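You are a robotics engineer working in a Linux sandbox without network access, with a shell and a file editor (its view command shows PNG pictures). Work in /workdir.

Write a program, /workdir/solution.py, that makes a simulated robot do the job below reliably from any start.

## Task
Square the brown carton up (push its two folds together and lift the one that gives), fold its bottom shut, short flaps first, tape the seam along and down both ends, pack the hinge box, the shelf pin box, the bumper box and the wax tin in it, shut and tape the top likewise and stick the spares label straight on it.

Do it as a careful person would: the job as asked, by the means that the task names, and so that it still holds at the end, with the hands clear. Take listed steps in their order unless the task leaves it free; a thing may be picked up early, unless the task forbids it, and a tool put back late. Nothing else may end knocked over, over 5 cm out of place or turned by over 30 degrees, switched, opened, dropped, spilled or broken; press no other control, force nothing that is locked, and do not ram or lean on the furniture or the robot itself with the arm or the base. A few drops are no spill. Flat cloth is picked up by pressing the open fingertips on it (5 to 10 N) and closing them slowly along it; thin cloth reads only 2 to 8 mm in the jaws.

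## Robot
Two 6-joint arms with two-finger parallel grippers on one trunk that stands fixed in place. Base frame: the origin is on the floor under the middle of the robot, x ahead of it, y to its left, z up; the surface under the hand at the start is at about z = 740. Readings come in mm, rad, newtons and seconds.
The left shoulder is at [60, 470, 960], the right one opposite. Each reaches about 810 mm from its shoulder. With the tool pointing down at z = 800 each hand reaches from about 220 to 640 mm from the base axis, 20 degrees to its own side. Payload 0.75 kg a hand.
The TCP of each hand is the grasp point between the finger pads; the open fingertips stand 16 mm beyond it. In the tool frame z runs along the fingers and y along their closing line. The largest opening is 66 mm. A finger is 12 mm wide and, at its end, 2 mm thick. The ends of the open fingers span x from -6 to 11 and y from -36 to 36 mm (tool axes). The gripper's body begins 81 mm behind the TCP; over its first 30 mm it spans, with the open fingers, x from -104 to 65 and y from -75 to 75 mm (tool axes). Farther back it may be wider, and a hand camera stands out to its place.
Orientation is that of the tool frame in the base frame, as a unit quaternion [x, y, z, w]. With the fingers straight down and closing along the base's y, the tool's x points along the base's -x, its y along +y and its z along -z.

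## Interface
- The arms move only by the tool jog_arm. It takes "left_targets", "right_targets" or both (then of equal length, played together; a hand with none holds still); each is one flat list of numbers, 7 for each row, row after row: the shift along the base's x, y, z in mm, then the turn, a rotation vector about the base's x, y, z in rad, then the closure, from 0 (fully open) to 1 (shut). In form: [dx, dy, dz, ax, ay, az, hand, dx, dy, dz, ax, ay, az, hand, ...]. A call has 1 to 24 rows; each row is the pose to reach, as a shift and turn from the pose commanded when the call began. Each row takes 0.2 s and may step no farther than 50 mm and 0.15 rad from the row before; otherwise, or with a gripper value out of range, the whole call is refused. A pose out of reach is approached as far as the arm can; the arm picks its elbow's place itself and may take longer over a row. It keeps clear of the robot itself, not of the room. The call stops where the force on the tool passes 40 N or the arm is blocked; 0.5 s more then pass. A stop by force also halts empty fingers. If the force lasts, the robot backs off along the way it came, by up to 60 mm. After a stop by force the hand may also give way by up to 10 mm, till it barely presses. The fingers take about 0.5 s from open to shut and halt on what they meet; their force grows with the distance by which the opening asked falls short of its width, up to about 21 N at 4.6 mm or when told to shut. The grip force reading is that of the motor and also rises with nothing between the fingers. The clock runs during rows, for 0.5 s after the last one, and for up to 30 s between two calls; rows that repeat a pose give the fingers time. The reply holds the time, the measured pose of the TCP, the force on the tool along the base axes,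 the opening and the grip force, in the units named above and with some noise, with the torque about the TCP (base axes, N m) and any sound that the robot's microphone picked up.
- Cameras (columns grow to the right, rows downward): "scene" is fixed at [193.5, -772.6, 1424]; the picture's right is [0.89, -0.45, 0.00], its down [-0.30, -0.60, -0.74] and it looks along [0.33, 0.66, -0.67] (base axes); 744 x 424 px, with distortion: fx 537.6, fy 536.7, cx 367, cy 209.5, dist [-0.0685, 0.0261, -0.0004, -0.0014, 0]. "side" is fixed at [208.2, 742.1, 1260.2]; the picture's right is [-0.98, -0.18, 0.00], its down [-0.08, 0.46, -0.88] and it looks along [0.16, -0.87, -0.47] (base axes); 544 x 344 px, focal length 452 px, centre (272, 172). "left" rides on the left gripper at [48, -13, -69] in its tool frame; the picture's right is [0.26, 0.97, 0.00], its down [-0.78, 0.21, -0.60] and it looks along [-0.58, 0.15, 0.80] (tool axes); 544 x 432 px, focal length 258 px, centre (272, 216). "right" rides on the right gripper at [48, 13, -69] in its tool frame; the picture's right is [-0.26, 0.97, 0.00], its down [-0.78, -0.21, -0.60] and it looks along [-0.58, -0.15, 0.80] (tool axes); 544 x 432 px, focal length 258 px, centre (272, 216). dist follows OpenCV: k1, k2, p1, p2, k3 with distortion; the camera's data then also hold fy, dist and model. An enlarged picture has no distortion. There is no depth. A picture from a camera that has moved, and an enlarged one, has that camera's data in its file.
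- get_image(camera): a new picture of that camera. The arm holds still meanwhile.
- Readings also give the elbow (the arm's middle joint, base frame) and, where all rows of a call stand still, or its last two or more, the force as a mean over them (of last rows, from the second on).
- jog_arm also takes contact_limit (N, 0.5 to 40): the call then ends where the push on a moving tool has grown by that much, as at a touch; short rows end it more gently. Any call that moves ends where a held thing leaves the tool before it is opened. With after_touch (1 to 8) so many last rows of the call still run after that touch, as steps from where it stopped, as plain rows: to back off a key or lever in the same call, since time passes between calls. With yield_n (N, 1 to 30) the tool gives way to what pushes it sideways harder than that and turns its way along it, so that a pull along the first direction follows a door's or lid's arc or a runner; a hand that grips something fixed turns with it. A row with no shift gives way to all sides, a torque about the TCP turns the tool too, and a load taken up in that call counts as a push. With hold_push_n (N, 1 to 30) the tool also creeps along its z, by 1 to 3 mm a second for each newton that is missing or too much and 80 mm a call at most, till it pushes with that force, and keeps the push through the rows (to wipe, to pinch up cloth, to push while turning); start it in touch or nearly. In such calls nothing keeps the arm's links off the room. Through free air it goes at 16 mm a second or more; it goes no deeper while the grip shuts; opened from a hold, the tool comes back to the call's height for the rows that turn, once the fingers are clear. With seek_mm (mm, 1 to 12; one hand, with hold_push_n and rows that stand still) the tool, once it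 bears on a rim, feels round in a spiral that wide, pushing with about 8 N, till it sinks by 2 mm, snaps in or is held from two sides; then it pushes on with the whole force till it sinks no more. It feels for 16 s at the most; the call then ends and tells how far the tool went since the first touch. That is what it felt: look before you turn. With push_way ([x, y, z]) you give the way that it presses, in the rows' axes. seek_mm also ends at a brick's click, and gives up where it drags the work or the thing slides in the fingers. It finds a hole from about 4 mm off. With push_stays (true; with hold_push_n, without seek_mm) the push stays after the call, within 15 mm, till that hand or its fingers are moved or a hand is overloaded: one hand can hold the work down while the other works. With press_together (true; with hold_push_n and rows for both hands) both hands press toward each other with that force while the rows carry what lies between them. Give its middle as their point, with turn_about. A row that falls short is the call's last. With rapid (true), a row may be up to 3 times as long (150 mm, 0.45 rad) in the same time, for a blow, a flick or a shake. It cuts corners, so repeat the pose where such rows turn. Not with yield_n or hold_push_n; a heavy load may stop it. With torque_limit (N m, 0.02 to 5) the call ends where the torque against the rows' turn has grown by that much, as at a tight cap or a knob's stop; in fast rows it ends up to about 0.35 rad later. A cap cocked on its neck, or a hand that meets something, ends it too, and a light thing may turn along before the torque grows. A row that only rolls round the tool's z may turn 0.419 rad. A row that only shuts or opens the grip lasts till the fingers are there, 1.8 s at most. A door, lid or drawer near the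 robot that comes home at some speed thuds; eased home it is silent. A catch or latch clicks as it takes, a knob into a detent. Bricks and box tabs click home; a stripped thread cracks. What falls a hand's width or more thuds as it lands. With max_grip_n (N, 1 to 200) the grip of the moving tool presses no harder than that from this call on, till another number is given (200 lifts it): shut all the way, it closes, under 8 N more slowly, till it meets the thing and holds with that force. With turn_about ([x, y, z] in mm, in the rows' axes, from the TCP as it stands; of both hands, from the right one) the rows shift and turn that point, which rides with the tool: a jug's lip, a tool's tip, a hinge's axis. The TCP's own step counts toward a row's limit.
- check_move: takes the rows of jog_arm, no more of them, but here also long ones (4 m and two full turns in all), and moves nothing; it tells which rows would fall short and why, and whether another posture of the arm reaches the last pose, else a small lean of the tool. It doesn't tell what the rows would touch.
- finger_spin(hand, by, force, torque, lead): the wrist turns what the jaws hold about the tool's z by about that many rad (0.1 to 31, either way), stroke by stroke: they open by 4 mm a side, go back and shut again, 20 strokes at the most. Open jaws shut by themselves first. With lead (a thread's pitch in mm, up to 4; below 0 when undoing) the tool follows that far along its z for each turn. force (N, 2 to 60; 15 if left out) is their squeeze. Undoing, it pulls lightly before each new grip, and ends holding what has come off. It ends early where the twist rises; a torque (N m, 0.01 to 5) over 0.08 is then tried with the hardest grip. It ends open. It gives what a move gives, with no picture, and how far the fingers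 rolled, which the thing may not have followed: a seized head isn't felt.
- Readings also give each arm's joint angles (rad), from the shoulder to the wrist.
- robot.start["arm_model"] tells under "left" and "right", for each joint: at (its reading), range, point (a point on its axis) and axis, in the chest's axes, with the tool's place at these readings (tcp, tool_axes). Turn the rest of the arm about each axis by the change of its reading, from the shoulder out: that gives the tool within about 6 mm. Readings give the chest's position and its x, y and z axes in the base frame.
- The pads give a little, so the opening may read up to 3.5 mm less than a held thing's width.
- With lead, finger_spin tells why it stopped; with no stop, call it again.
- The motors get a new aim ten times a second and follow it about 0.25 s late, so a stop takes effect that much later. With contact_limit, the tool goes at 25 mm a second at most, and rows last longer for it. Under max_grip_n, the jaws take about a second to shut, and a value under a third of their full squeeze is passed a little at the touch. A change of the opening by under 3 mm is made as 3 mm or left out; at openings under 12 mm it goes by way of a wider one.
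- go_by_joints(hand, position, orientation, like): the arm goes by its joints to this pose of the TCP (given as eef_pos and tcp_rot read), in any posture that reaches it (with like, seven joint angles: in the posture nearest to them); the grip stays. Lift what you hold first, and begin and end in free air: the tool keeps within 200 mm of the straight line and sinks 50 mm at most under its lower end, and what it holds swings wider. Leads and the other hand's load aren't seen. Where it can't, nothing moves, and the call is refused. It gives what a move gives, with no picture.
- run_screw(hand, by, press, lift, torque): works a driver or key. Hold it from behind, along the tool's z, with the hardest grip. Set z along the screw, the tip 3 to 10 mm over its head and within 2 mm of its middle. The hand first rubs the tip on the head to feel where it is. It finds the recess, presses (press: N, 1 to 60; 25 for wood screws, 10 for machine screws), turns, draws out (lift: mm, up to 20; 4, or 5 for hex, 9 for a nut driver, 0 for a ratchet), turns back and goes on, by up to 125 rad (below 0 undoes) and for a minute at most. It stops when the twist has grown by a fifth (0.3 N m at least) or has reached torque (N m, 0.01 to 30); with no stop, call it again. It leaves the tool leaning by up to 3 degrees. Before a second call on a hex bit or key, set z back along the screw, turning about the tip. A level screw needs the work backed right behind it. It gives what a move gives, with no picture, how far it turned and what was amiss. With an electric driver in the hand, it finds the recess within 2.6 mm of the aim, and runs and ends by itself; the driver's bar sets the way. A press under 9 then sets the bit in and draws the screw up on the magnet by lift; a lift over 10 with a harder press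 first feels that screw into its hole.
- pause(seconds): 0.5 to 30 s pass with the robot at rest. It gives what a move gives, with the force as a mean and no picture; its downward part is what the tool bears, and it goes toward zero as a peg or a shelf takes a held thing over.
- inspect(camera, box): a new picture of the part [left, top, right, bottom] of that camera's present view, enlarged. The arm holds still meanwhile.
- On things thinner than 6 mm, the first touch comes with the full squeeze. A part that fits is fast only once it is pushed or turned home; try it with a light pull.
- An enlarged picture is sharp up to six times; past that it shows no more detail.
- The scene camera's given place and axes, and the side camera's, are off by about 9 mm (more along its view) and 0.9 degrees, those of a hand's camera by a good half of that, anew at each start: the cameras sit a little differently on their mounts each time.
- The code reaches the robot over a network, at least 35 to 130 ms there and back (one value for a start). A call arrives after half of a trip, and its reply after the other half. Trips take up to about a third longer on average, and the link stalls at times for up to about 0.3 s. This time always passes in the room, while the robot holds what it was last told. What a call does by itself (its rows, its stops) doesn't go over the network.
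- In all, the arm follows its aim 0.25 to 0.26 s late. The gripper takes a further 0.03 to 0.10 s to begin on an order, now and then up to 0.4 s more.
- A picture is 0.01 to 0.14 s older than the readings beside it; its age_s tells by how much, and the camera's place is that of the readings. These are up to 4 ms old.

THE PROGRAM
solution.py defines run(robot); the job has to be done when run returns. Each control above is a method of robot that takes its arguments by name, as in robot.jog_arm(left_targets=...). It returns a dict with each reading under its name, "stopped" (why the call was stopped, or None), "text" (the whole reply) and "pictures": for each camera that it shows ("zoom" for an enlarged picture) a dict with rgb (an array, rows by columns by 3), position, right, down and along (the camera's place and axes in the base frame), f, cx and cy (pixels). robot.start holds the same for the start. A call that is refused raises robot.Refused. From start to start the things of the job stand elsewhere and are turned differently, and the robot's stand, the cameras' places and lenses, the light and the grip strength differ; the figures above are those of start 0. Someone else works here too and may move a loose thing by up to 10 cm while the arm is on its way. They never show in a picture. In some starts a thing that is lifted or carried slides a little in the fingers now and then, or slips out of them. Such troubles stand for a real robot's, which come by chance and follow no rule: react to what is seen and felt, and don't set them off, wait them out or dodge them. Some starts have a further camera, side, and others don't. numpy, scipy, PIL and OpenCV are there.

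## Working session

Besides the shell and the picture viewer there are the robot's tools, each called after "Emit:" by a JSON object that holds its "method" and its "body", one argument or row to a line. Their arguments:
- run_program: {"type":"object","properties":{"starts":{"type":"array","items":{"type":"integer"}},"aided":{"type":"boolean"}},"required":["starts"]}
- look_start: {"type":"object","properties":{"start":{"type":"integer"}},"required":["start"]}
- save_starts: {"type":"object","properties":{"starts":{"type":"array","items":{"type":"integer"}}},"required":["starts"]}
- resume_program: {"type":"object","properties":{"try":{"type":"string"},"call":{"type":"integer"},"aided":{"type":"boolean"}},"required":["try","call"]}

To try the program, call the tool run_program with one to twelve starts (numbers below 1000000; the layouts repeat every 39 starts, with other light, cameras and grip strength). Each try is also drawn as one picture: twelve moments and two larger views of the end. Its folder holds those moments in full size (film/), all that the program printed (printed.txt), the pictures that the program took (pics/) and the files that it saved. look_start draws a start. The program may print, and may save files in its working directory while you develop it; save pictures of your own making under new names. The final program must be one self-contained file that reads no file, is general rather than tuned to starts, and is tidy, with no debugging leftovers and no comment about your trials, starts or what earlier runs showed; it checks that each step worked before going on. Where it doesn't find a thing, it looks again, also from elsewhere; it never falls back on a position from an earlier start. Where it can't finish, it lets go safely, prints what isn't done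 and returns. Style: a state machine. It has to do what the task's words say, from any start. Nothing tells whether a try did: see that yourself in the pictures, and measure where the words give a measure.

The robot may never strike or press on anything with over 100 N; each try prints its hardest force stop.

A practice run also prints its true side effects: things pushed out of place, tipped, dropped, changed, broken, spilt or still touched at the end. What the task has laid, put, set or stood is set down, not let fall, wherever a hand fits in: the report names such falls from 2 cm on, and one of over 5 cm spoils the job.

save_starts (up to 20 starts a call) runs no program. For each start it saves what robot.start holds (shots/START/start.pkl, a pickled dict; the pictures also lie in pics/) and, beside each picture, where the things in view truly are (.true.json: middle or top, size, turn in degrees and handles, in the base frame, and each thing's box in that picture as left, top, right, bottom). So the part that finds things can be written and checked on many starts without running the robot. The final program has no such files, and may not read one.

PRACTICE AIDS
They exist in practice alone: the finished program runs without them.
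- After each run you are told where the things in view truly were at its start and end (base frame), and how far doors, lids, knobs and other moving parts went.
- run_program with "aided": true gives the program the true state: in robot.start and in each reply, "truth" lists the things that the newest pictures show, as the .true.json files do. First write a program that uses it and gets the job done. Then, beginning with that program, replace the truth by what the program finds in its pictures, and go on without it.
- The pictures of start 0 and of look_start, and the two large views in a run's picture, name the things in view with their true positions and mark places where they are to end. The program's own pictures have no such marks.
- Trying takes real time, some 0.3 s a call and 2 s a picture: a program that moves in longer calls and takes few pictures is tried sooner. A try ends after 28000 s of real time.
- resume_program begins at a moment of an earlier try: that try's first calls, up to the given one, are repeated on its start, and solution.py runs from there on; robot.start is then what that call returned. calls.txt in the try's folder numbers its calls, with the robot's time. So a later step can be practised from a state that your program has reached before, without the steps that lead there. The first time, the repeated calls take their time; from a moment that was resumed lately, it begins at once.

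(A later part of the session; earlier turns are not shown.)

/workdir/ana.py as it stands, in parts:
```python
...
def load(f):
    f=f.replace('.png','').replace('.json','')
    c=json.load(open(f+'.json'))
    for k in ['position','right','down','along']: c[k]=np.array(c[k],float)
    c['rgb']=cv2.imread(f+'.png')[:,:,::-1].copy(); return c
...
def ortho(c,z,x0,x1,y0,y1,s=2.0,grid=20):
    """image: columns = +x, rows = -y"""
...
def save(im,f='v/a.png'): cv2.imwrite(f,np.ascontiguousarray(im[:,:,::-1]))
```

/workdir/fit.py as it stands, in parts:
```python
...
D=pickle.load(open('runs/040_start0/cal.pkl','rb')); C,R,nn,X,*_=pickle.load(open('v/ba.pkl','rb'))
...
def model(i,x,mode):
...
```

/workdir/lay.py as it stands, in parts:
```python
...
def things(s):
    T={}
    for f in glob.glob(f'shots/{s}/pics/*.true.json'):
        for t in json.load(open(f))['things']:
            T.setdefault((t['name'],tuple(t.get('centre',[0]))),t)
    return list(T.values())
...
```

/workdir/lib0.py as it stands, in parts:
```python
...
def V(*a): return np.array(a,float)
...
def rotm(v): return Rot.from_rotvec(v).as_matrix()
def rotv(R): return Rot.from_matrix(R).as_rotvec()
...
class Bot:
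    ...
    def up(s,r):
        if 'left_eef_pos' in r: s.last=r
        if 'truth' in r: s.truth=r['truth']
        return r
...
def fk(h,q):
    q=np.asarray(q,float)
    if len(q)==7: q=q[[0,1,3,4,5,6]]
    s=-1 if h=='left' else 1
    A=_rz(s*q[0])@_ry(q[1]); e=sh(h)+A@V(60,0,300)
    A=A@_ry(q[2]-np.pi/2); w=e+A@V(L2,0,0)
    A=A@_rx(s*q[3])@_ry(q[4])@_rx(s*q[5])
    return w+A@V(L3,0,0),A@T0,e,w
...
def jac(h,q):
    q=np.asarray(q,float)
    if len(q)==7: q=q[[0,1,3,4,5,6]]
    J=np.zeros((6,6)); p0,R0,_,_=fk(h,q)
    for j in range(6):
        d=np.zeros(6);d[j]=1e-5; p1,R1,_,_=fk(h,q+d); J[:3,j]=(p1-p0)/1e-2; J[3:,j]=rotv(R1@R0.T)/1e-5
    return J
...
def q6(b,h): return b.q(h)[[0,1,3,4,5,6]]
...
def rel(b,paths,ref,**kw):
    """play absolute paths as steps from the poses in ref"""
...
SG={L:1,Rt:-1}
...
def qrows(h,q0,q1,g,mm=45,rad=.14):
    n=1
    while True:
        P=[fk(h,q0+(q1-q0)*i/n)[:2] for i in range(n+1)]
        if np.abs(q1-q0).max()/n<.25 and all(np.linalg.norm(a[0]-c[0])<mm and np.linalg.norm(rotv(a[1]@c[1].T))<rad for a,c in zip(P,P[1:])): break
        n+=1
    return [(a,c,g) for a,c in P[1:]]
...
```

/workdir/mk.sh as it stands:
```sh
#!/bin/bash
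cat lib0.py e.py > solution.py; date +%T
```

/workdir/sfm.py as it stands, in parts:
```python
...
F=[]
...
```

```bash
cd /workdir && cat > t.py <<'E'
exec(open('fit.py').read().split("for mode in")[0])
from ana import ortho,save
import lay
s=least_squares(res,np.zeros(7+2*48),args=('B',),max_nfev=8); x=s.x
G=rotm(x[3:6]/100); o=V(450,0,750); Xw=o+x[:3]+(1+x[6]/100)*(X-o)@G.T
_,_,_,_,pt,cam,uv,e=pickle.load(open('v/ba.pkl','rb')); good=np.bincount(pt[e<.7],minlength=len(X))>=5; Xw=Xw[good]
for t in lay.things(0):
    if t['name'] in('hinge box','shelf pin box','bumper box','wax tin','spares label'):
        d=Xw-V(*t['centre'][:2],t['foot_top_z'][1]); k=(np.hypot(d[:,0],d[:,1])<22+15*(t['size'][0]>74))&(abs(d[:,2])<10); print(t['name'],k.sum(),np.median(d[k,2]).round(1))
k=(abs(Xw[:,2]-740)<7)&(Xw[:,0]>240)&(Xw[:,0]<800); print(k.sum()); print(Xw[k][:30].round(0).tolist())
ims=[]
for z,box in ((780,(300,430,20,160)),(774,(400,530,20,160)),(815,(530,680,70,210)),(752,(300,620,-410,40))):
    st=[]
    for i in use:
        c=dict(D[i][4]); cp,cR,*_=model(i,x,'B'); c.update(position=cp,right=cR[:,0],down=cR[:,1],along=cR[:,2])
        st.append(ortho(c,z,*box,s=3 if z>760 else 420/450,grid=0))
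    st=np.array(st).astype(np.float32); st[st.max(-1)<50]=np.nan; im=np.nan_to_num(np.nanmedian(st,0)).astype(np.uint8); S=3 if z>760 else 420/450
    for t in lay.things(0):
        if 'size' in t and 'centre' in t:
            a=np.radians(t['yaw']);u=V(np.cos(a),np.sin(a));v=V(-u[1],u[0]); cc=V(*t['centre'][:2]); l,w=t['size'][:2]
            if t['name']=='brown carton': cc=cc+85*u;l,w=410,274
            P=np.array([cc+i*l/2*u+j*w/2*v for i,j in((1,1),(1,-1),(-1,-1),(-1,1))]); cv2.polylines(im,[np.column_stack([(P[:,0]-box[0])*S,(box[3]-P[:,1])*S]).round().astype(int)],True,(255,0,255),1)
    ims.append(im[:420])
save(np.hstack(ims)); pickle.dump(x,open('v/x0.pkl','wb'))
np.set_printoptions(precision=2)
for a in x[7:].reshape(2,-1): print(a[:12].round(2).tolist(),a[30:36].round(2).tolist())
E
python3 t.py 2>&1 | grep -v Warn
```

```text
hinge box 173 -4.1
shelf pin box 43 -4.3
bumper box 42 -5.4
wax tin 62 -4.7
spares label 53 -6.8
50
[[570.0, -10.0, 743.0], [704.0, -299.0, 734.0], [672.0, -481.0, 735.0], [702.0, -524.0, 735.0], [734.0, -300.0, 734.0], [510.0, 22.0, 739.0], [504.0, 20.0, 742.0], [512.0, 21.0, 739.0], [589.0, 20.0, 737.0], [508.0, -89.0, 746.0], [507.0, -75.0, 746.0], [395.0, 209.0, 736.0], [508.0, -106.0, 747.0], [590.0, -144.0, 744.0], [564.0, 192.0, 734.0], [476.0, 161.0, 735.0], [514.0, 18.0, 744.0], [395.0, 209.0, 735.0], [507.0, -59.0, 745.0], [507.0, -67.0, 745.0], [507.0, -67.0, 745.0], [441.0, -71.0, 746.0], [414.0, -29.0, 745.0], [414.0, -43.0, 746.0], [441.0, -71.0, 746.0], [481.0, -62.0, 746.0], [481.0, -62.0, 746.0], [483.0, -80.0, 746.0], [507.0, -51.0, 744.0], [507.0, -51.0, 744.0]]
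[0.62, -0.76, -0.72, -5.72, 2.63, 6.82, 4.51, -3.09, -3.72, -0.52, 0.63, 1.2] [1.81, -2.7, -0.74, 0.23, 2.18, -0.62]
[1.15, 0.52, -0.24, -5.46, -2.54, 0.13, 1.74, -3.7, -2.57, 0.66, -0.98, 1.77] [0.02, 1.33, -0.63, -0.38, 0.33, 1.15]
```

View /workdir/v/a.png

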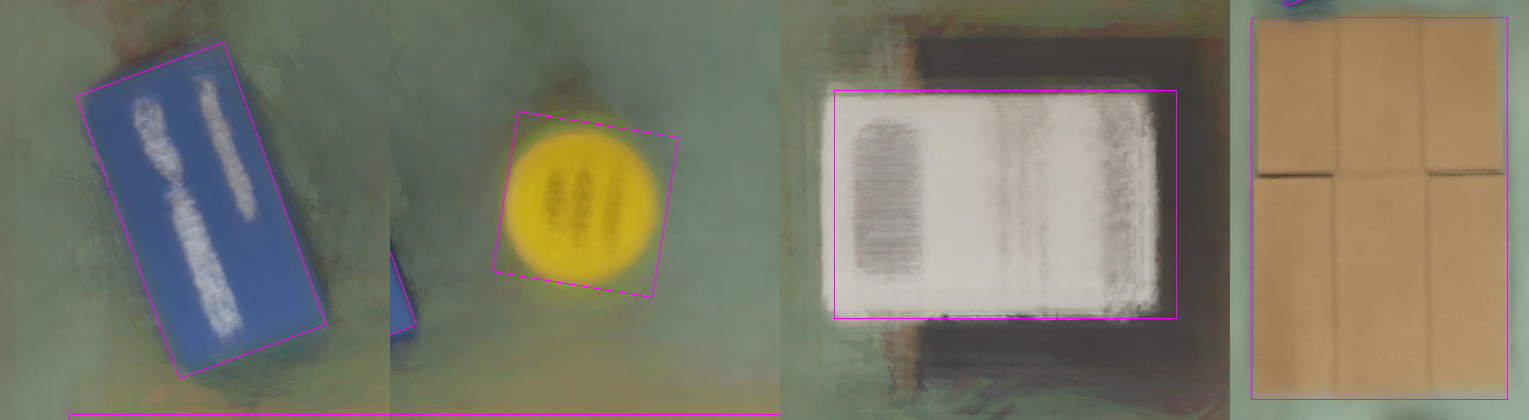

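```bash
cd /workdir
python3 - <<'E'
import lay
print(sorted({t['foot_top_z'][0] for s in range(39) for t in lay.things(s) if t['name']=='wax tin'}))
print({tuple(t['size']) for s in range(39) for t in lay.things(s) if 'size' in t})
E
cat > e.py <<'E'
def run(robot):
    b=Bot(robot); D=[]; rng=np.random.default_rng(0)
    cmd={h:q6(b,h) for h in SG}
    def log(n):
        D.append({h:(cmd[h].copy(),q6(b,h),b.F(h),V(*b.last[h+'_wrist_torque']),n) for h in SG})
    log(0)
    base={L:V(.4,.1,1.6,0,1.2,.3),Rt:V(.2,.1,1.6,0,1.2,.3)}
    for i in range(70):
        while True:
            T={h:(base[h]+rng.uniform(-1,1,6)*V(.35,.45,.6,1.3,.6,1) if i%3==0 else cmd[h]+rng.uniform(-1,1,6)*.08) for h in SG}
            if all(fk(h,T[h])[0][2]>900 and 300<fk(h,T[h])[0][0]<540 and SG[h]*fk(h,T[h])[0][1]>130 for h in SG): break
        r=rel(b,{h:qrows(h,cmd[h],T[h],0) for h in SG},{h:fk(h,cmd[h])[:2] for h in SG}); cmd=T; log(1)
        if i%7==0: b.up(robot.pause(seconds=2)); log(2)
    pickle.dump(D,open('idn.pkl','wb'))
E
./mk.sh
```

```text
[740.0]
{(70.0, 45.0, 30.0), (75.0, 48.0, 25.0), (76.0, 114.0, 0.0), (100.0, 52.0, 40.0), (228.0, 158.0), (54.0, 54.0, 34.0), (120.0, 118.0, 75.0), (240.0, 101.0, 4.0), (307.0, 125.0, 58.0)}
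07:13:56
```

Emit:
{"method": "run_program", "body": {
  "starts": [0]
}}

```text
start 0: the program ran to its end; ended at 152 s after 81 calls; force stops 0; side effects: none; picture: runs/041_start0/film.png
truly, at the start (base frame, mm): brown carton middle [460.0, -98.0, 742.0], turned -90.0 degrees; hinge box middle [367.0, 90.0, 760.0], turned -70.0 degrees; brown carton inside top [415.0, -98.0, 828.0], turned -90.0 degrees; shelf pin box middle [328.0, 222.0, 755.0], turned 138.0 degrees; bumper box middle [453.0, 215.0, 752.0], turned 140.0 degrees; wax tin middle [465.0, 92.0, 757.0], turned -99.0 degrees; spares label middle [605.0, 142.0, 815.0], turned -90.0 degrees; brown carton back bottom flap middle [366.0, -268.0, 752.0], turned to 0.0 degrees (shut 90.0, open 0.0); brown carton front bottom flap middle [366.0, -98.0, 742.0], turned to 0.0 degrees (shut 90.0, open 0.0); brown carton back wall middle [460.0, -268.0, 752.0], turned to 178.0 degrees (shut 90.0, open 0.0); brown carton left bottom flap middle [370.0, -63.0, 749.0], turned to 0.0 degrees (shut 90.0, open 0.0); brown carton right bottom flap middle [370.0, -303.0, 745.0], turned to -0.0 degrees (shut 90.0, open 0.0); brown carton left wall middle [460.0, -63.0, 749.0], turned to 2.0 degrees (shut 90.0, open 0.0); brown carton right wall middle [460.0, -303.0, 745.0], turned to 2.0 degrees (shut 90.0, open 0.0); brown carton back top flap middle [554.0, -268.0, 752.0], turned to 0.0 degrees (shut 90.0, open 0.0); brown carton front top flap middle [554.0, -98.0, 742.0], turned to 0.0 degrees (shut 90.0, open 0.0)
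truly, at the end (base frame, mm): brown carton middle [460.0, -98.0, 742.0], turned -90.0 degrees; hinge box middle [367.0, 90.0, 760.0], turned -70.0 degrees; brown carton inside top [415.0, -98.0, 828.0], turned -90.0 degrees; shelf pin box middle [328.0, 222.0, 755.0], turned 138.0 degrees; bumper box middle [453.0, 215.0, 752.0], turned 140.0 degrees; wax tin middle [465.0, 92.0, 757.0], turned -99.0 degrees; spares label middle [605.0, 142.0, 815.0], turned -90.0 degrees; packing tape roll middle [460.0, -693.0, 764.0], turned 90.0 degrees; square pull middle [342.0, -880.0, 750.0], turned -90.0 degrees; red tape gun middle [474.0, -529.0, 769.0], turned 10.0 degrees; square pull middle [342.0, -940.0, 750.0], turned -90.0 degrees; long divider middle [515.0, -879.0, 767.0], turned 0.0 degrees; slotted block middle [515.0, -900.0, 749.0], turned -90.0 degrees; long divider middle [515.0, -921.0, 767.0], turned 0.0 degrees; marker pen middle [640.0, -697.0, 747.0], turned -20.0 degrees; drawer side middle [485.0, -1001.0, 770.0], turned -180.0 degrees
truly, parts that move: brown carton back bottom flap turns from 90 (shut) to 0 (open) degrees: 0 at the start, 0 to 0 on the way, 0 at the end; brown carton front bottom flap turns from 90 (shut) to 0 (open) degrees: 0 at the start, 0 to 0 on the way, 0 at the end; brown carton back wall turns from 90 (shut) to 0 (open) degrees: 178 at the start, 178 to 178 on the way, 178 at the end; brown carton left bottom flap turns from 90 (shut) to 0 (open) degrees: 0 at the start, 0 to 0 on the way, 0 at the end; brown carton right bottom flap turns from 90 (shut) to 0 (open) degrees: -0 at the start, -0 to -0 on the way, -0 at the end; brown carton left wall turns from 90 (shut) to 0 (open) degrees: 2 at the start, 2 to 2 on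 the way, 2 at the end; brown carton right wall turns from 90 (shut) to 0 (open) degrees: 2 at the start, 2 to 2 on the way, 2 at the end; brown carton back top flap turns from 90 (shut) to 0 (open) degrees: 0 at the start, 0 to 0 on the way, 0 at the end
```

```bash
cd /workdir && cat > t.py <<'E'
from lib0 import *
import matplotlib; matplotlib.use('Agg'); import matplotlib.pyplot as plt
D=pickle.load(open('runs/041_start0/idn.pkl','rb'))
def tau(h,q):
    def U(q):
        p,Rm,e,w=fk(h,q); return 9.81e-3*(.8*(e[2]+960)/2+.9*(e[2]+w[2])/2+.3*w[2]+.75*(p+Rm@V(-15,0,-110))[2])
    return np.array([(U(q+d*1e-5)-U(q))/1e-5 for d in np.eye(6)])
fig,ax=plt.subplots(4,6,figsize=(18,10))
for k,h in enumerate(SG):
    lag=np.array([d[h][0]-d[h][1] for d in D]); t=np.array([-jac(h,d[h][1]).T@np.r_[d[h][2],d[h][3]] for d in D]); g=np.array([tau(h,d[h][1]) for d in D]); n=np.array([d[h][4] for d in D])
    dq=np.diff(np.array([d[h][1] for d in D]),axis=0,prepend=[D[0][h][1]])
    for j in range(6):
        ax[2*k,j].scatter(lag[:,j],t[:,j],c=g[:,j],s=10); ax[2*k+1,j].scatter(np.clip(dq[:,j],-.1,.1),t[:,j],c=g[:,j],s=10+20*(n==2))
        A=np.column_stack([t[:,j],g[:,j],np.ones(len(t))]); c=np.linalg.lstsq(A,lag[:,j],rcond=None)[0]; print(h,j,'K %.1f sag %.4f off %.4f rms %.4f'%(1/c[0],c[1],c[2],(A@c-lag[:,j]).std()))
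plt.tight_layout(); plt.savefig('v/a.png',dpi=80)
E
python3 t.py
```

```text
Traceback (most recent call last):
  File "/workdir/t.py", line 2, in <module>
    import matplotlib; matplotlib.use('Agg'); import matplotlib.pyplot as plt
    ^^^^^^^^^^^^^^^^^
ModuleNotFoundError: No module named 'matplotlib'
```

```bash
cd /workdir && cat > plot.py <<'E'
import numpy as np,cv2
def panel(series,title='',W=280,H=190):
    """series: list of (x,y,colour or values,line?)"""
    im=np.full((H,W,3),255,np.uint8); X=np.concatenate([s[0] for s in series]); Y=np.concatenate([s[1] for s in series])
    x0,x1,y0,y1=X.min(),X.max()+1e-9,Y.min(),Y.max()+1e-9
    px=lambda x,y:(int(8+(x-x0)/(x1-x0)*(W-16)),int(H-18-(y-y0)/(y1-y0)*(H-36)))
    cv2.line(im,px(x0,0),px(x1,0),(200,200,200)); cv2.line(im,px(0,y0),px(0,y1),(200,200,200))
    for s in series:
        c=s[2]
        if not isinstance(c,tuple): c=np.asarray(c,float); c=cv2.applyColorMap(((c-c.min())/(np.ptp(c)+1e-9)*255).astype(np.uint8)[:,None],cv2.COLORMAP_JET)[:,0].tolist()
        else: c=[c]*len(s[0])
        for i,(x,y) in enumerate(zip(s[0],s[1])):
            cv2.circle(im,px(x,y),2,c[i],-1)
            if len(s)>3 and i: cv2.line(im,px(s[0][i-1],s[1][i-1]),px(x,y),c[i])
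    cv2.putText(im,'%s y %.3g..%.3g'%(title,y0,y1),(3,12),0,.4,(0,0,0)); cv2.putText(im,'x %.3g..%.3g'%(x0,x1),(3,H-4),0,.4,(0,0,0)); cv2.rectangle(im,(0,0),(W-1,H-1),(0,0,0)); return im
def grid(rows,f='v/a.png'): cv2.imwrite(f,np.vstack([np.hstack(r) for r in rows]))
E
cat > t.py <<'E'
from lib0 import *
from plot import *
D=pickle.load(open('runs/041_start0/idn.pkl','rb'))
def tau(h,q):
    def U(q):
        p,Rm,e,w=fk(h,q); return 9.81e-3*(.8*(e[2]+960)/2+.9*(e[2]+w[2])/2+.3*w[2]+.75*(p+Rm@V(-15,0,-110))[2])
    return np.array([(U(q+d*1e-5)-U(q))/1e-5 for d in np.eye(6)])
rows=[]
for k,h in enumerate(SG):
    lag=np.array([d[h][0]-d[h][1] for d in D]); t=np.array([-jac(h,d[h][1]).T@np.r_[d[h][2],d[h][3]] for d in D]); g=np.array([tau(h,d[h][1]) for d in D]); n=np.array([d[h][4] for d in D])
    dq=np.diff(np.array([d[h][1] for d in D]),axis=0,prepend=[D[0][h][1]])
    rows+=[[panel([(lag[:,j],t[:,j],g[:,j])],'tau/lag %d'%j) for j in range(6)],[panel([(np.clip(dq[n==1,j],-.1,.1),lag[n==1,j],g[n==1,j])],'lag/dq %d'%j) for j in range(6)]]
    for j in range(6):
        A=np.column_stack([t[:,j],g[:,j],np.ones(len(t))]); c=np.linalg.lstsq(A,lag[:,j],rcond=None)[0]; print(h,j,'K %.1f sag %.4f off %.4f rms %.4f'%(1/c[0],c[1],c[2],(A@c-lag[:,j]).std()),'creep',np.abs(dq[n==2,j]).max().round(4))
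grid(rows)
E
python3 t.py
```

```text
left 0 K 311.6 sag 0.0000 off 0.0094 rms 0.0063 creep 0.002
left 1 K 72.6 sag -0.0038 off -0.0253 rms 0.0115 creep 0.004
left 2 K 1138.9 sag 0.0094 off 0.0536 rms 0.0180 creep 0.004
left 3 K 94.3 sag 0.0295 off -0.0212 rms 0.0190 creep 0.006
left 4 K 380.2 sag 0.0073 off -0.0055 rms 0.0128 creep 0.004
left 5 K 2510.9 sag 0.2902 off 0.0220 rms 0.0152 creep 0.003
right 0 K 377.7 sag 0.0000 off 0.0035 rms 0.0070 creep 0.002
right 1 K 82.1 sag -0.0048 off -0.0352 rms 0.0098 creep 0.002
right 2 K 373.9 sag 0.0047 off 0.0325 rms 0.0143 creep 0.004
right 3 K -716.3 sag 0.0205 off -0.0115 rms 0.0209 creep 0.004
right 4 K 282.4 sag 0.0041 off 0.0002 rms 0.0101 creep 0.002
right 5 K -24.8 sag 0.2982 off 0.0086 rms 0.0161 creep 0.002
```

View /workdir/v/a.png

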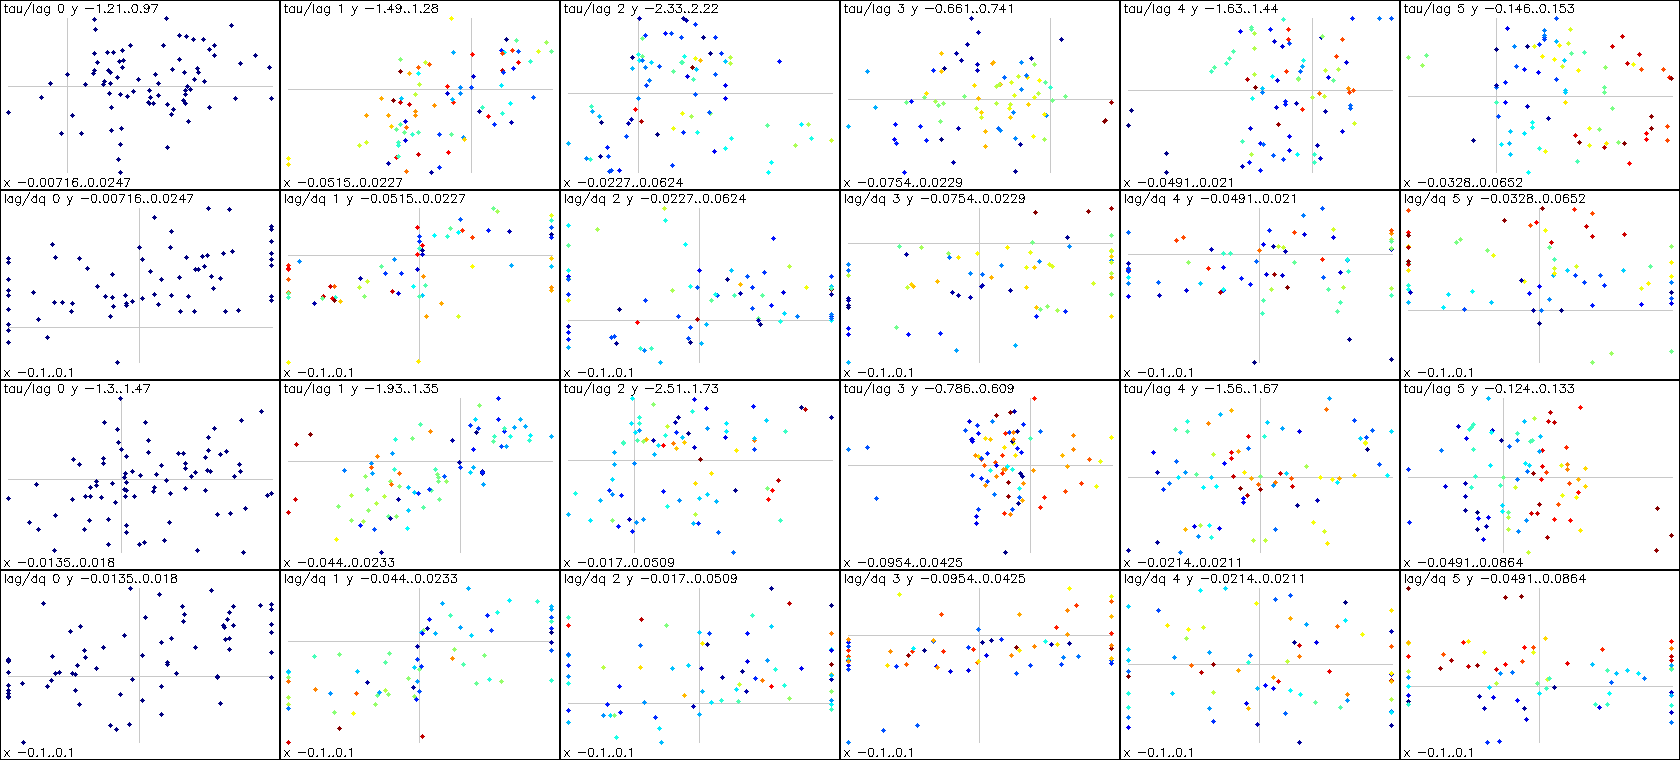

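```bash
cd /workdir && cat > t.py <<'E'
from lib0 import *
from plot import *
D=pickle.load(open('runs/041_start0/idn.pkl','rb'))
rows=[]
for k,h in enumerate(SG):
    e=np.array([np.r_[fk(h,d[h][0])[0]-fk(h,d[h][1])[0],np.degrees(rotv(fk(h,d[h][0])[1]@fk(h,d[h][1])[1].T))] for d in D]); n=np.array([d[h][4] for d in D])
    t=np.array([-jac(h,d[h][1]).T@np.r_[d[h][2],d[h][3]] for d in D]); dq=np.diff(np.array([d[h][1] for d in D]),axis=0,prepend=[D[0][h][1]])
    rows+=[[panel([(np.arange(len(e)),e[:,j],n,1)],'err %d'%j) for j in range(6)],[panel([(np.clip(dq[n==1,j],-.1,.1),t[n==1,j],(0,0,0))],'tau/dq %d'%j) for j in range(6)]]
grid(rows)
E
python3 t.py
```

```text
(no output)
```

View /workdir/v/a.png

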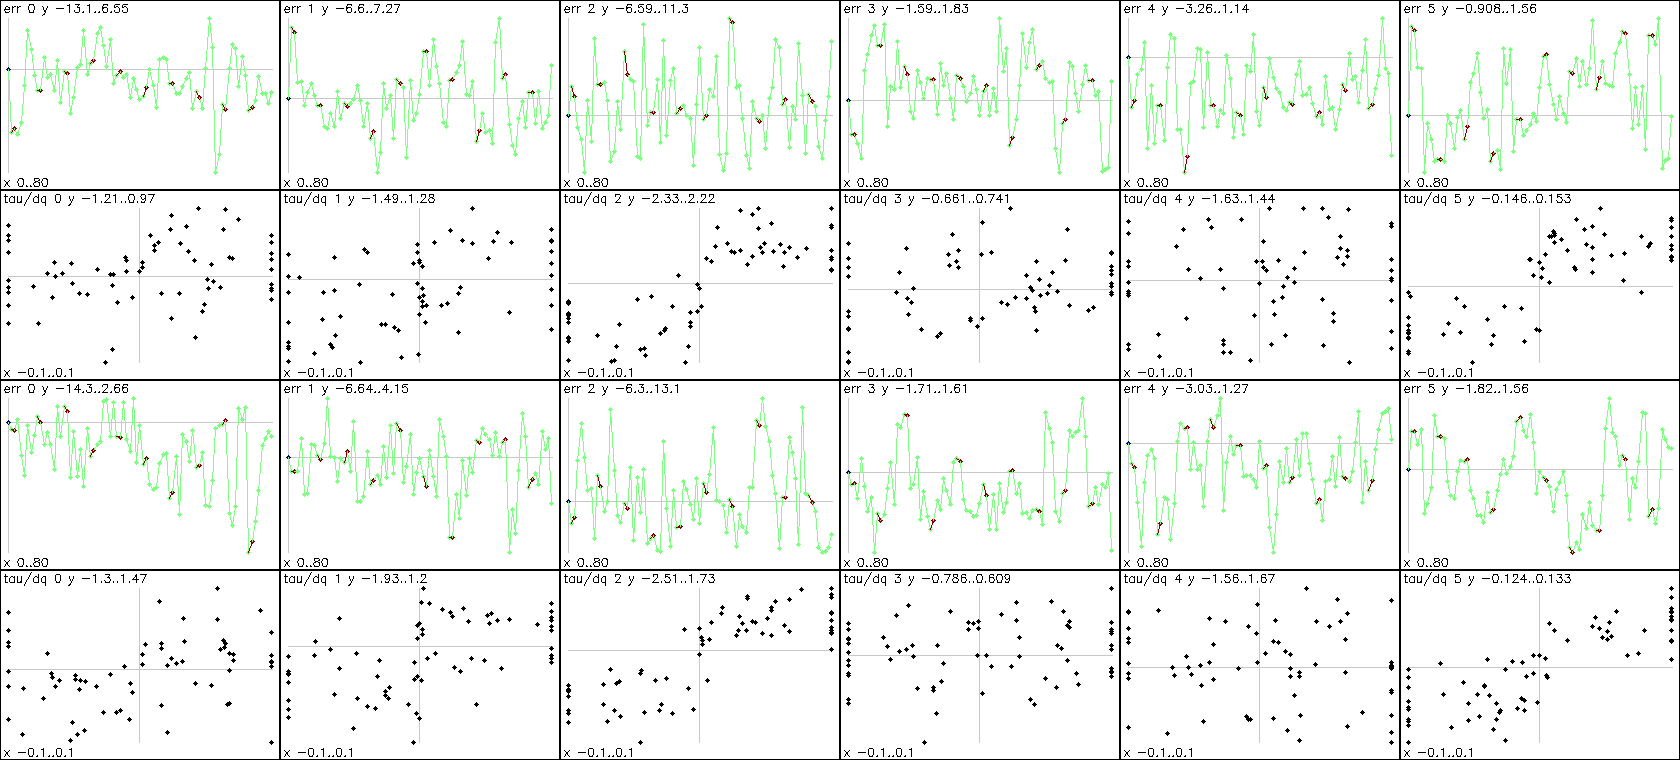

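```bash
cd /workdir && cat > t.py <<'E'
from lib0 import *
np.set_printoptions(precision=4)
D=pickle.load(open('runs/041_start0/idn.pkl','rb'))
def tau(h,q):
    def U(q):
        p,Rm,e,w=fk(h,q); return 9.81e-3*(.8*(e[2]+960)/2+.9*(e[2]+w[2])/2+.3*w[2]+.75*(p+Rm@V(-15,0,-110))[2])
    return np.array([(U(q+d*1e-5)-U(q))/1e-5 for d in np.eye(6)])
for h in SG:
    A=[];y=[];prev=D[0][h]
    for d in D[1:]:
        c,q,F,T,n=d[h]
        if n==1:
            dq=q-prev[1]; s=np.clip(dq/.004,-1,1); g=tau(h,q); Ji=np.linalg.inv(jac(h,q)); R=fk(h,q)[1]; nr=len(qrows(h,prev[0],c,0))
            A.append(np.hstack([np.diag(s),np.diag(g)[:,1:],np.diag(s*np.abs(g))[:,1:],np.diag(dq/nr),Ji[:,:3]/1000,Ji[:,3:]@R])); y.append(c-q)
        prev=d[h]
    A=np.vstack(A);y=np.concatenate(y); x=np.linalg.lstsq(A,y,rcond=None)[0]; r=(A@x-y).reshape(-1,6)
    print(h,'fr',x[:6],'\n sag',x[6:11],'\n fr*g',x[11:16],'\n vel',x[16:22],'\n off',x[22:],'\n rms',r.std(0),'raw',y.reshape(-1,6).std(0)); print(tau(h,q))
E
python3 t.py
```

```text
left fr [0.0041 0.0071 0.0032 0.001  0.0011 0.0033] 
 sag [0.0022 0.0024 0.0123 0.0095 0.0002] 
 fr*g [0.0004 0.0008 0.0069 0.0042 0.0075] 
 vel [-0.016   0.0202  0.0283  0.0124  0.0089  0.0251] 
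 off [-0.9242 -0.566  -8.3373 -0.0177  0.0143  0.0006] 
 rms [0.0032 0.0048 0.0063 0.0039 0.0044 0.0048] raw [0.0065 0.0157 0.0183 0.0207 0.0134 0.0215]
[ 0.     -5.6444 -4.518  -0.5586 -0.2201  0.1016]
right fr [ 0.0046  0.004   0.0115  0.0037 -0.0003  0.0034] 
 sag [0.0024 0.0019 0.0145 0.0084 0.0126] 
 fr*g [ 0.001  -0.0014 -0.0004  0.0074  0.0043] 
 vel [-0.0366 -0.0207  0.0232  0.0102  0.0241  0.0095] 
 off [-1.3656 -0.1601 -8.4338  0.015   0.0183 -0.0007] 
 rms [0.0033 0.004  0.0057 0.0038 0.0038 0.0048] raw [0.0074 0.0157 0.0151 0.0234 0.0107 0.0256]
[ 0.     -5.8324 -2.9539 -0.3976  0.4222  0.0448]
```

```bash
cd /workdir && mkdir -p src && cat > src/a_core.py <<'E'
import cv2
import numpy as np
from scipy.spatial.transform import Rotation

LEFT, RIGHT = "left", "right"
HANDS = (LEFT, RIGHT)
SIDE = {LEFT: 1, RIGHT: -1}
TABLE = 740.0


class Failure(Exception):
    """A step did not work and cannot be mended."""


# ------------------------------------------------------------------ geometry

def vec(*values):
    return np.array(values, float)


EX, EY, EZ = np.eye(3)
ZERO = np.zeros(3)
DOWN = np.diag([-1.0, 1.0, -1.0])


def unit(v):
    return np.asarray(v, float) / np.linalg.norm(v)


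def turn(rotvec):
    return cv2.Rodrigues(np.asarray(rotvec, float))[0]


def turn_of(matrix):
    return Rotation.from_matrix(matrix).as_rotvec()


def rx(degrees):
    return turn(EX * np.radians(degrees))


def ry(degrees):
    return turn(EY * np.radians(degrees))


def rz(degrees):
    return turn(EZ * np.radians(degrees))


def frame(z, y):
    """Axes with this z and a y as near as can be to the given one."""
    z = unit(z)
    y = unit(y - z * np.dot(y, z))
    return np.column_stack([np.cross(y, z), y, z])


def heading(v):
    return np.degrees(np.arctan2(v[1], v[0]))


def wrap(angle, period=2 * np.pi):
    return (angle + period / 2) % period - period / 2


def blend(a, b, k):
    """The pose at the share k of the way from pose a to pose b."""
    return a[0] + k * (b[0] - a[0]), turn(k * turn_of(b[1] @ a[1].T)) @ a[1]


def apart(a, b):
    """Distance and angle between two poses."""
    return np.linalg.norm(a[0] - b[0]), np.arccos(np.clip((np.trace(a[1].T @ b[1]) - 1) / 2, -1, 1))


# ---------------------------------------------------------------------- arms

class Arm:
    """Kinematics, calibration and servo model of one arm.

    Joint vectors are motor readings. The robot's rows refer to the nominal
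    chain; `pose` and `solve` refer to the calibrated one."""

    UPPER, FORE, HAND = np.hypot(60, 300), 300.0, 199.7
    LIMITS = np.array([[-3.05, -1.81, 0.55, -3.05, -1.83, -3.05], [3.05, 1.22, 3.0, 3.05, 2.19, 3.05]])
    STIFFNESS = vec(65, 400, 400, 70, 120, 50)
    SAG = vec(0, 0.0023, 0.0023, 0.013, 0.009, 0.006)
    STICTION = vec(0.004, 0.009, 0.007, 0.004, 0.002, 0.004)
    TOOL = np.array([[0.0, 0, 1], [0, 1, 0], [-1, 0, 0]])

    def __init__(self, hand):
        self.hand = hand
        self.sense = -SIDE[hand]
        self.shoulder = vec(60, 470 * SIDE[hand], 960)
        self.errors = np.zeros(18)  # joint offsets, base shift and tilt, camera shift and tilt
        self.q = self.command = None
        self.slip = np.zeros(6)
        self.grip = 0.0
        self.load = ZERO
        self.aim = None

    def chain(self, q):
        """Nominal TCP, tool axes, and each joint's point and axis."""
        s = self.sense
        points, axes, at, R = [], [], self.shoulder, np.eye(3)
        links = ((s * EZ, q[0], ZERO), (EY, q[1], vec(60, 0, 300)), (EY, q[2] - np.pi / 2, self.FORE * EX),
                 (s * EX, q[3], ZERO), (EY, q[4], ZERO), (s * EX, q[5], self.HAND * EX))
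        for axis, angle, link in links:
            points.append(at)
            axes.append(R @ axis)
            R = R @ turn(axis * angle)
            at = at + R @ link
        return at, R @ self.TOOL, np.array(points), np.array(axes)

    def pose(self, q=None, errors=None):
        e = self.errors if errors is None else errors
        p, R = self.chain((self.q if q is None else q) + e[:6])[:2]
        tilt = turn(e[9:12])
        return self.shoulder + e[6:9] + tilt @ (p - self.shoulder), tilt @ R

    def solutions(self, p, R):
        """The two wrist postures for a pose; none if it is out of reach."""
        tilt = turn(self.errors[9:12])
        R = tilt.T @ R
        w = tilt.T @ (p - self.shoulder - self.errors[6:9]) - R[:, 2] * self.HAND
        cos_elbow = (w @ w - self.UPPER ** 2 - self.FORE ** 2) / (2 * self.UPPER * self.FORE)
        if abs(cos_elbow) > 1:
            return []
        elbow, bend, waist = np.arccos(cos_elbow), np.arctan2(60, 300), np.arctan2(w[1], w[0])
        lift = (np.arctan2(np.hypot(w[0], w[1]), w[2]) - bend
                - np.arctan2(self.FORE * np.sin(elbow), self.UPPER + self.FORE * np.cos(elbow)))
        M = (turn(EZ * waist) @ turn(EY * (lift + elbow + bend - np.pi / 2))).T @ R @ self.TOOL.T
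        s = self.sense
        return [wrap(vec(s * waist, lift, elbow + bend, s * np.arctan2(k * M[1, 0], -k * M[2, 0]),
                         k * np.arccos(np.clip(M[0, 0], -1, 1)), s * np.arctan2(k * M[0, 1], k * M[0, 2]))
                     - self.errors[:6]) for k in (1, -1)]

    def track(self, poses, q):
        """Joint angles along poses, going on from q without a jump; None if out of reach."""
        out = []
        for p, R in poses:
            options = [q + wrap(s - q) for s in self.solutions(p, R)]
            if not options:
                return None
            q = min(options, key=lambda s: np.abs(s - q).sum())
            out.append(q)
        return np.array(out)

    def margin(self, Q):
        """How far a joint track stays from the joint limits and from the straight wrist."""
        if Q is None:
            return -9.0
        Q = np.atleast_2d(Q)
        return min((Q - self.LIMITS[0]).min(), (self.LIMITS[1] - Q).min(), np.abs(Q[:, 4]).min() - 0.1)

    def plan(self, poses):
        """The best margin along poses, and the joint track that has it."""
        tracks = [self.track(poses, q) for q in self.solutions(*poses[0])] or [None]
        best = max(tracks, key=self.margin)
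        return self.margin(best), best

    def jacobian(self, q):
        p, _, points, axes = self.chain(q)
        return np.cross(axes, p - points).T / 1000

    def lead(self, q, slip, force=ZERO):
        """How far the command must run ahead of q against gravity and friction, and to exert a force."""
        p, R, points, axes = self.chain(q)
        elbow, wrist = points[2], points[3]
        masses = ((0.8, (self.shoulder + elbow) / 2, 2), (0.9, (elbow + wrist) / 2, 3), (0.3, wrist, 3),
                  (0.75, p + R @ vec(-15, 0, -110), 6))
        weight = sum(9.81e-3 * m * np.cross(axes, c - points)[:, 2] * (np.arange(6) < n) for m, c, n in masses)
        push = np.cross(axes, p - points) @ (force + self.load) / 1000
        return self.SAG * weight + self.STICTION * slip + push / self.STIFFNESS

    def slipped(self, slip, step):
        return np.clip(slip + step / 0.002, -1, 1)


class Rig:
    """The robot in the calibrated frame."""

    def __init__(self, robot):
        self.robot = robot
        self.arms = {h: Arm(h) for h in HANDS}
        self.reply = None
        self.read(robot.start)
        for arm in self.arms.values():
            self.rebase(arm)

    def read(self, reply):
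        self.reply = reply
        for h, arm in self.arms.items():
            q = np.delete(np.array(reply[h + "_joint angles"], float), 2)
            if arm.q is not None:
                arm.slip = arm.slipped(arm.slip, q - arm.q)
            arm.q = q
        return reply

    @staticmethod
    def rebase(arm):
        """The hand is free: what it was told follows from where it is."""
        arm.command = arm.q + arm.lead(arm.q, arm.slip)
        arm.aim = arm.pose()

    def pose(self, hand):
        return self.arms[hand].pose()

    def force(self, hand):
        return np.array(self.reply[hand + "_wrist_force"], float)

    def opening(self, hand):
        return self.reply[hand + "_opening"]

    def play(self, commands, **options):
        """Send joint commands, equally many for each hand; returns why the robot stopped, if it did."""
        poses = {h: [self.arms[h].chain(q)[:2] for q in [self.arms[h].command, *Q]] for h, Q in commands.items()}
        limit = 2.9 if options.get("rapid") else 0.97
        rows = {h: [] for h in commands}
        for i in range(len(next(iter(commands.values())))):
            gaps = [apart(P[i], P[i + 1]) for P in poses.values()]
            n = max(1, int(np.ceil(max(max(d / 50, a / 0.15) for d, a in gaps) / limit)))
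            for h, P in poses.items():
                rows[h] += [blend(P[i], P[i + 1], k / n) for k in range(1, n + 1)]
        origin = {h: P[0] for h, P in poses.items()}
        for first in range(0, len(next(iter(rows.values()))), 24):
            targets = {}
            for h, P in rows.items():
                p0, R0 = origin[h]
                part = P[first:first + 24]
                targets[h + "_targets"] = [float(x) for p, R in part
                                           for x in (*(p - p0), *turn_of(R @ R0.T), self.arms[h].grip)]
                origin[h] = part[-1]
            stopped = self.read(self.robot.jog_arm(**targets, **options))["stopped"]
            if stopped:
                for h in commands:
                    self.arms[h].command = self.arms[h].q.copy()
                    self.arms[h].aim = self.pose(h)
                return stopped
        for h, Q in commands.items():
            self.arms[h].command = Q[-1]
        return None

    def follow(self, tracks, forces=None, free=True, rest=1, **options):
        """Run joint tracks. forces: what each hand is to exert, one vector or one for each point of its track."""
        commands = {}
        for h, Q in tracks.items():
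            arm = self.arms[h]
            F = np.broadcast_to((forces or {}).get(h, ZERO), (len(Q), 3))
            last, slip, out = arm.q, arm.slip, []
            for q, f in zip(Q, F):
                slip, last = arm.slipped(slip, q - last), q
                out.append(q + arm.lead(q, slip, f))
            commands[h] = out + out[-1:] * rest
        stopped = self.play(commands, **options)
        for h, Q in tracks.items():
            if not stopped:
                if free and not forces:
                    self.rebase(self.arms[h])
                self.arms[h].aim = self.arms[h].pose(Q[-1])
        return stopped

    def move(self, ways, step=35.0, forces=None, **options):
        """Move in straight lines through waypoints (pose lists of equal length), the hands in step.

        forces: for each hand one vector, or one for the start and one for each waypoint."""
        ways = {h: [self.arms[h].aim, *way] for h, way in ways.items()}
        shares = []
        for i in range(len(next(iter(ways.values()))) - 1):
            gaps = [apart(way[i], way[i + 1]) for way in ways.values()]
            n = max(1, int(np.ceil(max(max(d / step, a / min(0.13, step / 150)) for d, a in gaps))))
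            shares += [(i, k / n) for k in range(1, n + 1)]
        tracks, pushes = {}, {}
        for h, way in ways.items():
            arm = self.arms[h]
            tracks[h] = arm.track([blend(way[i], way[i + 1], k) for i, k in shares], arm.q)
            if tracks[h] is None or (tracks[h] < arm.LIMITS[0] - 0.02).any() or (tracks[h] > arm.LIMITS[1] + 0.02).any():
                raise Failure(f"the {h} arm cannot reach {np.round(way[-1][0])}")
            if forces and h in forces:
                F = np.broadcast_to(forces[h], (len(way), 3))
                pushes[h] = np.array([F[i] + k * (F[i + 1] - F[i]) for i, k in shares])
        return self.follow(tracks, pushes, **options)

    def place(self, goals, within=1.5, tries=3, **options):
        """Bring free hands to poses and correct what is left."""
        for _ in range(tries + 1):
            stopped = self.move({h: [goal] for h, goal in goals.items()}, **options)
            gaps = {h: apart(self.pose(h), goal) for h, goal in goals.items()}
            goals = {h: goal for h, goal in goals.items() if gaps[h][0] > within or gaps[h][1] > within / 100}
            if stopped or not goals:
                return stopped
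        return None

    def sweep(self, goals):
        """Go by the joints, which is for free air only; a straight wrist is passed in one quick row."""
        for _ in range(3):
            for h, goal in goals.items():
                arm = self.arms[h]
                if arm.q[4] * goal[4] < 0:
                    near = arm.q + (goal - arm.q) * arm.q[4] / (arm.q[4] - goal[4])
                    near[4] = 0.21 * np.sign(arm.q[4])
                    self.interpolate({h: near})
                    self.follow({h: [arm.q - 0.42 * np.sign(arm.q[4]) * np.eye(6)[4]]}, rapid=True)
            if self.interpolate(goals):
                raise Failure("an arm was stopped on its way")
            goals = {h: q for h, q in goals.items() if np.abs(self.arms[h].q - q).max() > 0.25}
            if not goals:
                return
        raise Failure("an arm did not get to its posture")

    def interpolate(self, goals):
        n = 1
        while True:
            tracks = {h: np.linspace(self.arms[h].q, q, n + 1) for h, q in goals.items()}
            poses = [[self.arms[h].chain(q)[:2] for q in Q] for h, Q in tracks.items()]
            worst = max(max(d / 42, a / 0.135) for P in poses for d, a in map(apart, P, P[1:]))
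            worst = max(worst, max(np.abs(Q[1] - Q[0]).max() for Q in tracks.values()) / 0.2)
            if worst <= 1:
                return self.follow({h: Q[1:] for h, Q in tracks.items()})
            n = max(n + 1, int(n * worst))

    def grip(self, closures, **options):
        for h, closure in closures.items():
            self.arms[h].grip = closure
        return self.play({h: [self.arms[h].command] * 2 for h in closures}, **options)
E
cat > dev.py <<'E'
import pickle,time
np.set_printoptions(precision=1,suppress=True,linewidth=220)
L,Rt=LEFT,RIGHT
def V(*a): return vec(*a)
class Dev(Rig):
    def __init__(s,robot,grips=(0,0),start=0):
        s.truth={}
        super().__init__(robot)
        if start is not None:
            for h,e in pickle.load(open('/workdir/cal/%d.pkl'%start,'rb')).items(): s.arms[h].errors=e
        for h,g in zip(HANDS,grips): s.arms[h].grip=g; s.rebase(s.arms[h])
    def read(s,r):
        if 'truth' in r:
            s.fresh={t['name'] for t in r['truth']}; s.truth.update({t['name']:t for t in r['truth']})
        if r.get('stopped'): print('STOP',r['stopped'][:110])
        return super().read(r)
    def pic(s,c): return s.read(s.robot.get_image(camera=c))['pictures'][c]
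    def zoom(s,c,box): return s.read(s.robot.inspect(camera=c,box=[int(b) for b in box]))['pictures']['zoom']
    def part(s,n): return s.truth.get('brown carton '+n)
    def state(s,which=''):
        o=[]
        for n,t in sorted(s.truth.items()):
            if n not in s.fresh: continue
            if n=='brown carton': o.append('C%s y%.0f t%.0f'%([int(x) for x in t['centre']],t['yaw'],t['tilt']))
            elif n.startswith('brown carton') and 'now' in t and (n.endswith('left wall') or abs(t['now'])>1.5 and 'flap' in n or n.endswith('right wall') and 'brown carton left wall' not in s.fresh): o.append(''.join(w[0] if w!='bottom' else 'B' for w in n.split()[2:])+f"={t['now']:.0f}")
        return ' '.join(o)
    def pr(s,tag='',hs=HANDS,extra=''):
        print(tag,*['%s%s F%s'%(h[0],(s.pose(h)[0]).round().astype(int).tolist(),s.force(h).round().astype(int).tolist()) for h in hs],s.state(),extra)
    def walls(s):
        l,r=V(*s.part('left wall')['centre']),V(*s.part('right wall')['centre'])
        if l[1]<r[1]: l,r=r,l
        return (l+r)/2,rz(heading(l-r)-90)
E
mkdir -p cal; cat > t.py <<'E'
exec(open('src/a_core.py').read()); import pickle
x=pickle.load(open('v/x0.pkl','rb')); out={}
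G=turn(vec(0,-0.008,0)); o=vec(450,0,770)
for h,a in zip(HANDS,x[7:].reshape(2,-1)):
    A=Arm(h); b=o+G@(A.shoulder+a[30:33]-o)+vec(2,0,4.8)-A.shoulder
    out[h]=np.r_[a[:6]/100,b,turn_of(G@turn(a[33:36]/100)),a[6:9],a[9:12]/100]
    A.errors=out[h]; q=vec(.3,.2,1.5,.4,.9,.2); print(out[h].round(3),A.solutions(*A.pose(q))[0])
pickle.dump(out,open('cal/0.pkl','wb'))
import lib0; print(lib0.fk('right',q)[:2],A.chain(q)[:2])
for h,q in (('left',vec(.84,.87,1.42,-.75,-.43,-.28)),('right',vec(-.19,.53,2.21,-1.48,-1.11,-.44))):
    A=Arm(h); p,R=A.pose(q); A.errors=out[h]; p1,R1=A.pose(q); print(h,[(p+R@vec(7,s*17,16),p1+R1@vec(7,s*17,16)) for s in(1,-1)])
E
python3 t.py; cat > mk.sh <<'E'
#!/bin/bash
cat src/*.py dev.py e.py > solution.py; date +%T
E
```

```text
[ 6.000e-03 -8.000e-03 -7.000e-03 -5.700e-02  2.600e-02  6.800e-02
  2.311e+00 -2.696e+00  9.490e-01  2.000e-03  1.400e-02 -6.000e-03
  4.506e+00 -3.091e+00 -3.724e+00 -5.000e-03  6.000e-03  1.200e-02] [0.3 0.2 1.5 0.4 0.9 0.2]
[ 1.100e-02  5.000e-03 -2.000e-03 -5.500e-02 -2.500e-02  1.000e-03
  5.210e-01  1.334e+00  1.042e+00 -4.000e-03 -5.000e-03  1.100e-02
  1.736e+00 -3.701e+00 -2.574e+00  7.000e-03 -1.000e-02  1.800e-02] [0.3 0.2 1.5 0.4 0.9 0.2]
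(array([ 539.2, -258. , 1044.6]), array([[-0.9, -0. ,  0.4],
       [ 0.2,  0.9,  0.4],
       [-0.4,  0.5, -0.8]])) (array([ 539.2, -258. , 1044.6]), array([[-0.9, -0. ,  0.4],
       [ 0.2,  0.9,  0.4],
       [-0.4,  0.5, -0.8]]))
left [(array([487.5, -76.8, 838.1]), array([481.4, -84.5, 832.9])), (array([463.4, -77.1, 814. ]), array([456.6, -84.2, 809.7]))]
right [(array([ 456. , -355.2,  814.7]), array([ 444. , -340.9,  816. ])), (array([ 479.9, -356.1,  838.9]), array([ 467.8, -339.8,  840.3]))]
```

```bash
cd /workdir && cat > e.py <<'E'
TIP=V(10,0,16)
def cpose(h,c,Y,phi,out=0,beta=58):
    R=Y@ry(phi)@rx(-SIDE[h]*beta)@rz(-SIDE[h]*90)@DOWN; return c+Y@V(0,SIDE[h]*(125+out),0)-R@TIP,R
def run(robot):
    b=Dev(robot,(.3,.3))
    def pr(t): print(t,[(b.pose(h)[0]+b.pose(h)[1]@TIP).round(0).tolist() for h in HANDS],[float(b.force(h)[1]) for h in HANDS],[b.part(h+' wall')['centre'] for h in HANDS],b.state())
    c,Y=b.walls(); c2=V(385,-110,876); F=8
    way=[(c,Y,-45),(c+V(-8,8,50),Y,-38),((c+c2)/2*V(1,1,0)+V(0,0,925),Y,-5),(c2+V(0,0,45),rz(0),25),(c2+V(0,0,20),rz(0),45),(c2+V(0,0,8),rz(0),45),(c2,rz(0),45)]
    b.place({h:cpose(h,*way[0],10) for h in HANDS}); pr('at')
    b.place({h:cpose(h,*way[0],1) for h in HANDS},tries=0); pr('at')
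    Fs=lambda Y:{h:-SIDE[h]*F*Y[:,1] for h in HANDS}
    b.move({h:[cpose(h,*way[0])]*4 for h in HANDS},forces={h:np.linspace(0,1,5)[:,None]*f for h,f in Fs(Y).items()},rest=3); pr('cl')
    for w in way[1:]:
        b.move({h:[cpose(h,*w)] for h in HANDS},step=12,forces=Fs(w[1])); pr(w[2])
    b.move({h:[cpose(h,*w)]*4 for h in HANDS},forces={h:np.linspace(1,0,5)[:,None]*f for h,f in Fs(w[1]).items()}); pr('un')
    b.move({h:[cpose(h,*w,40)] for h in HANDS},step=12); pr('rel')
    b.pic('scene'); b.pic('side')
E
./mk.sh
```

```text
07:19:10
```

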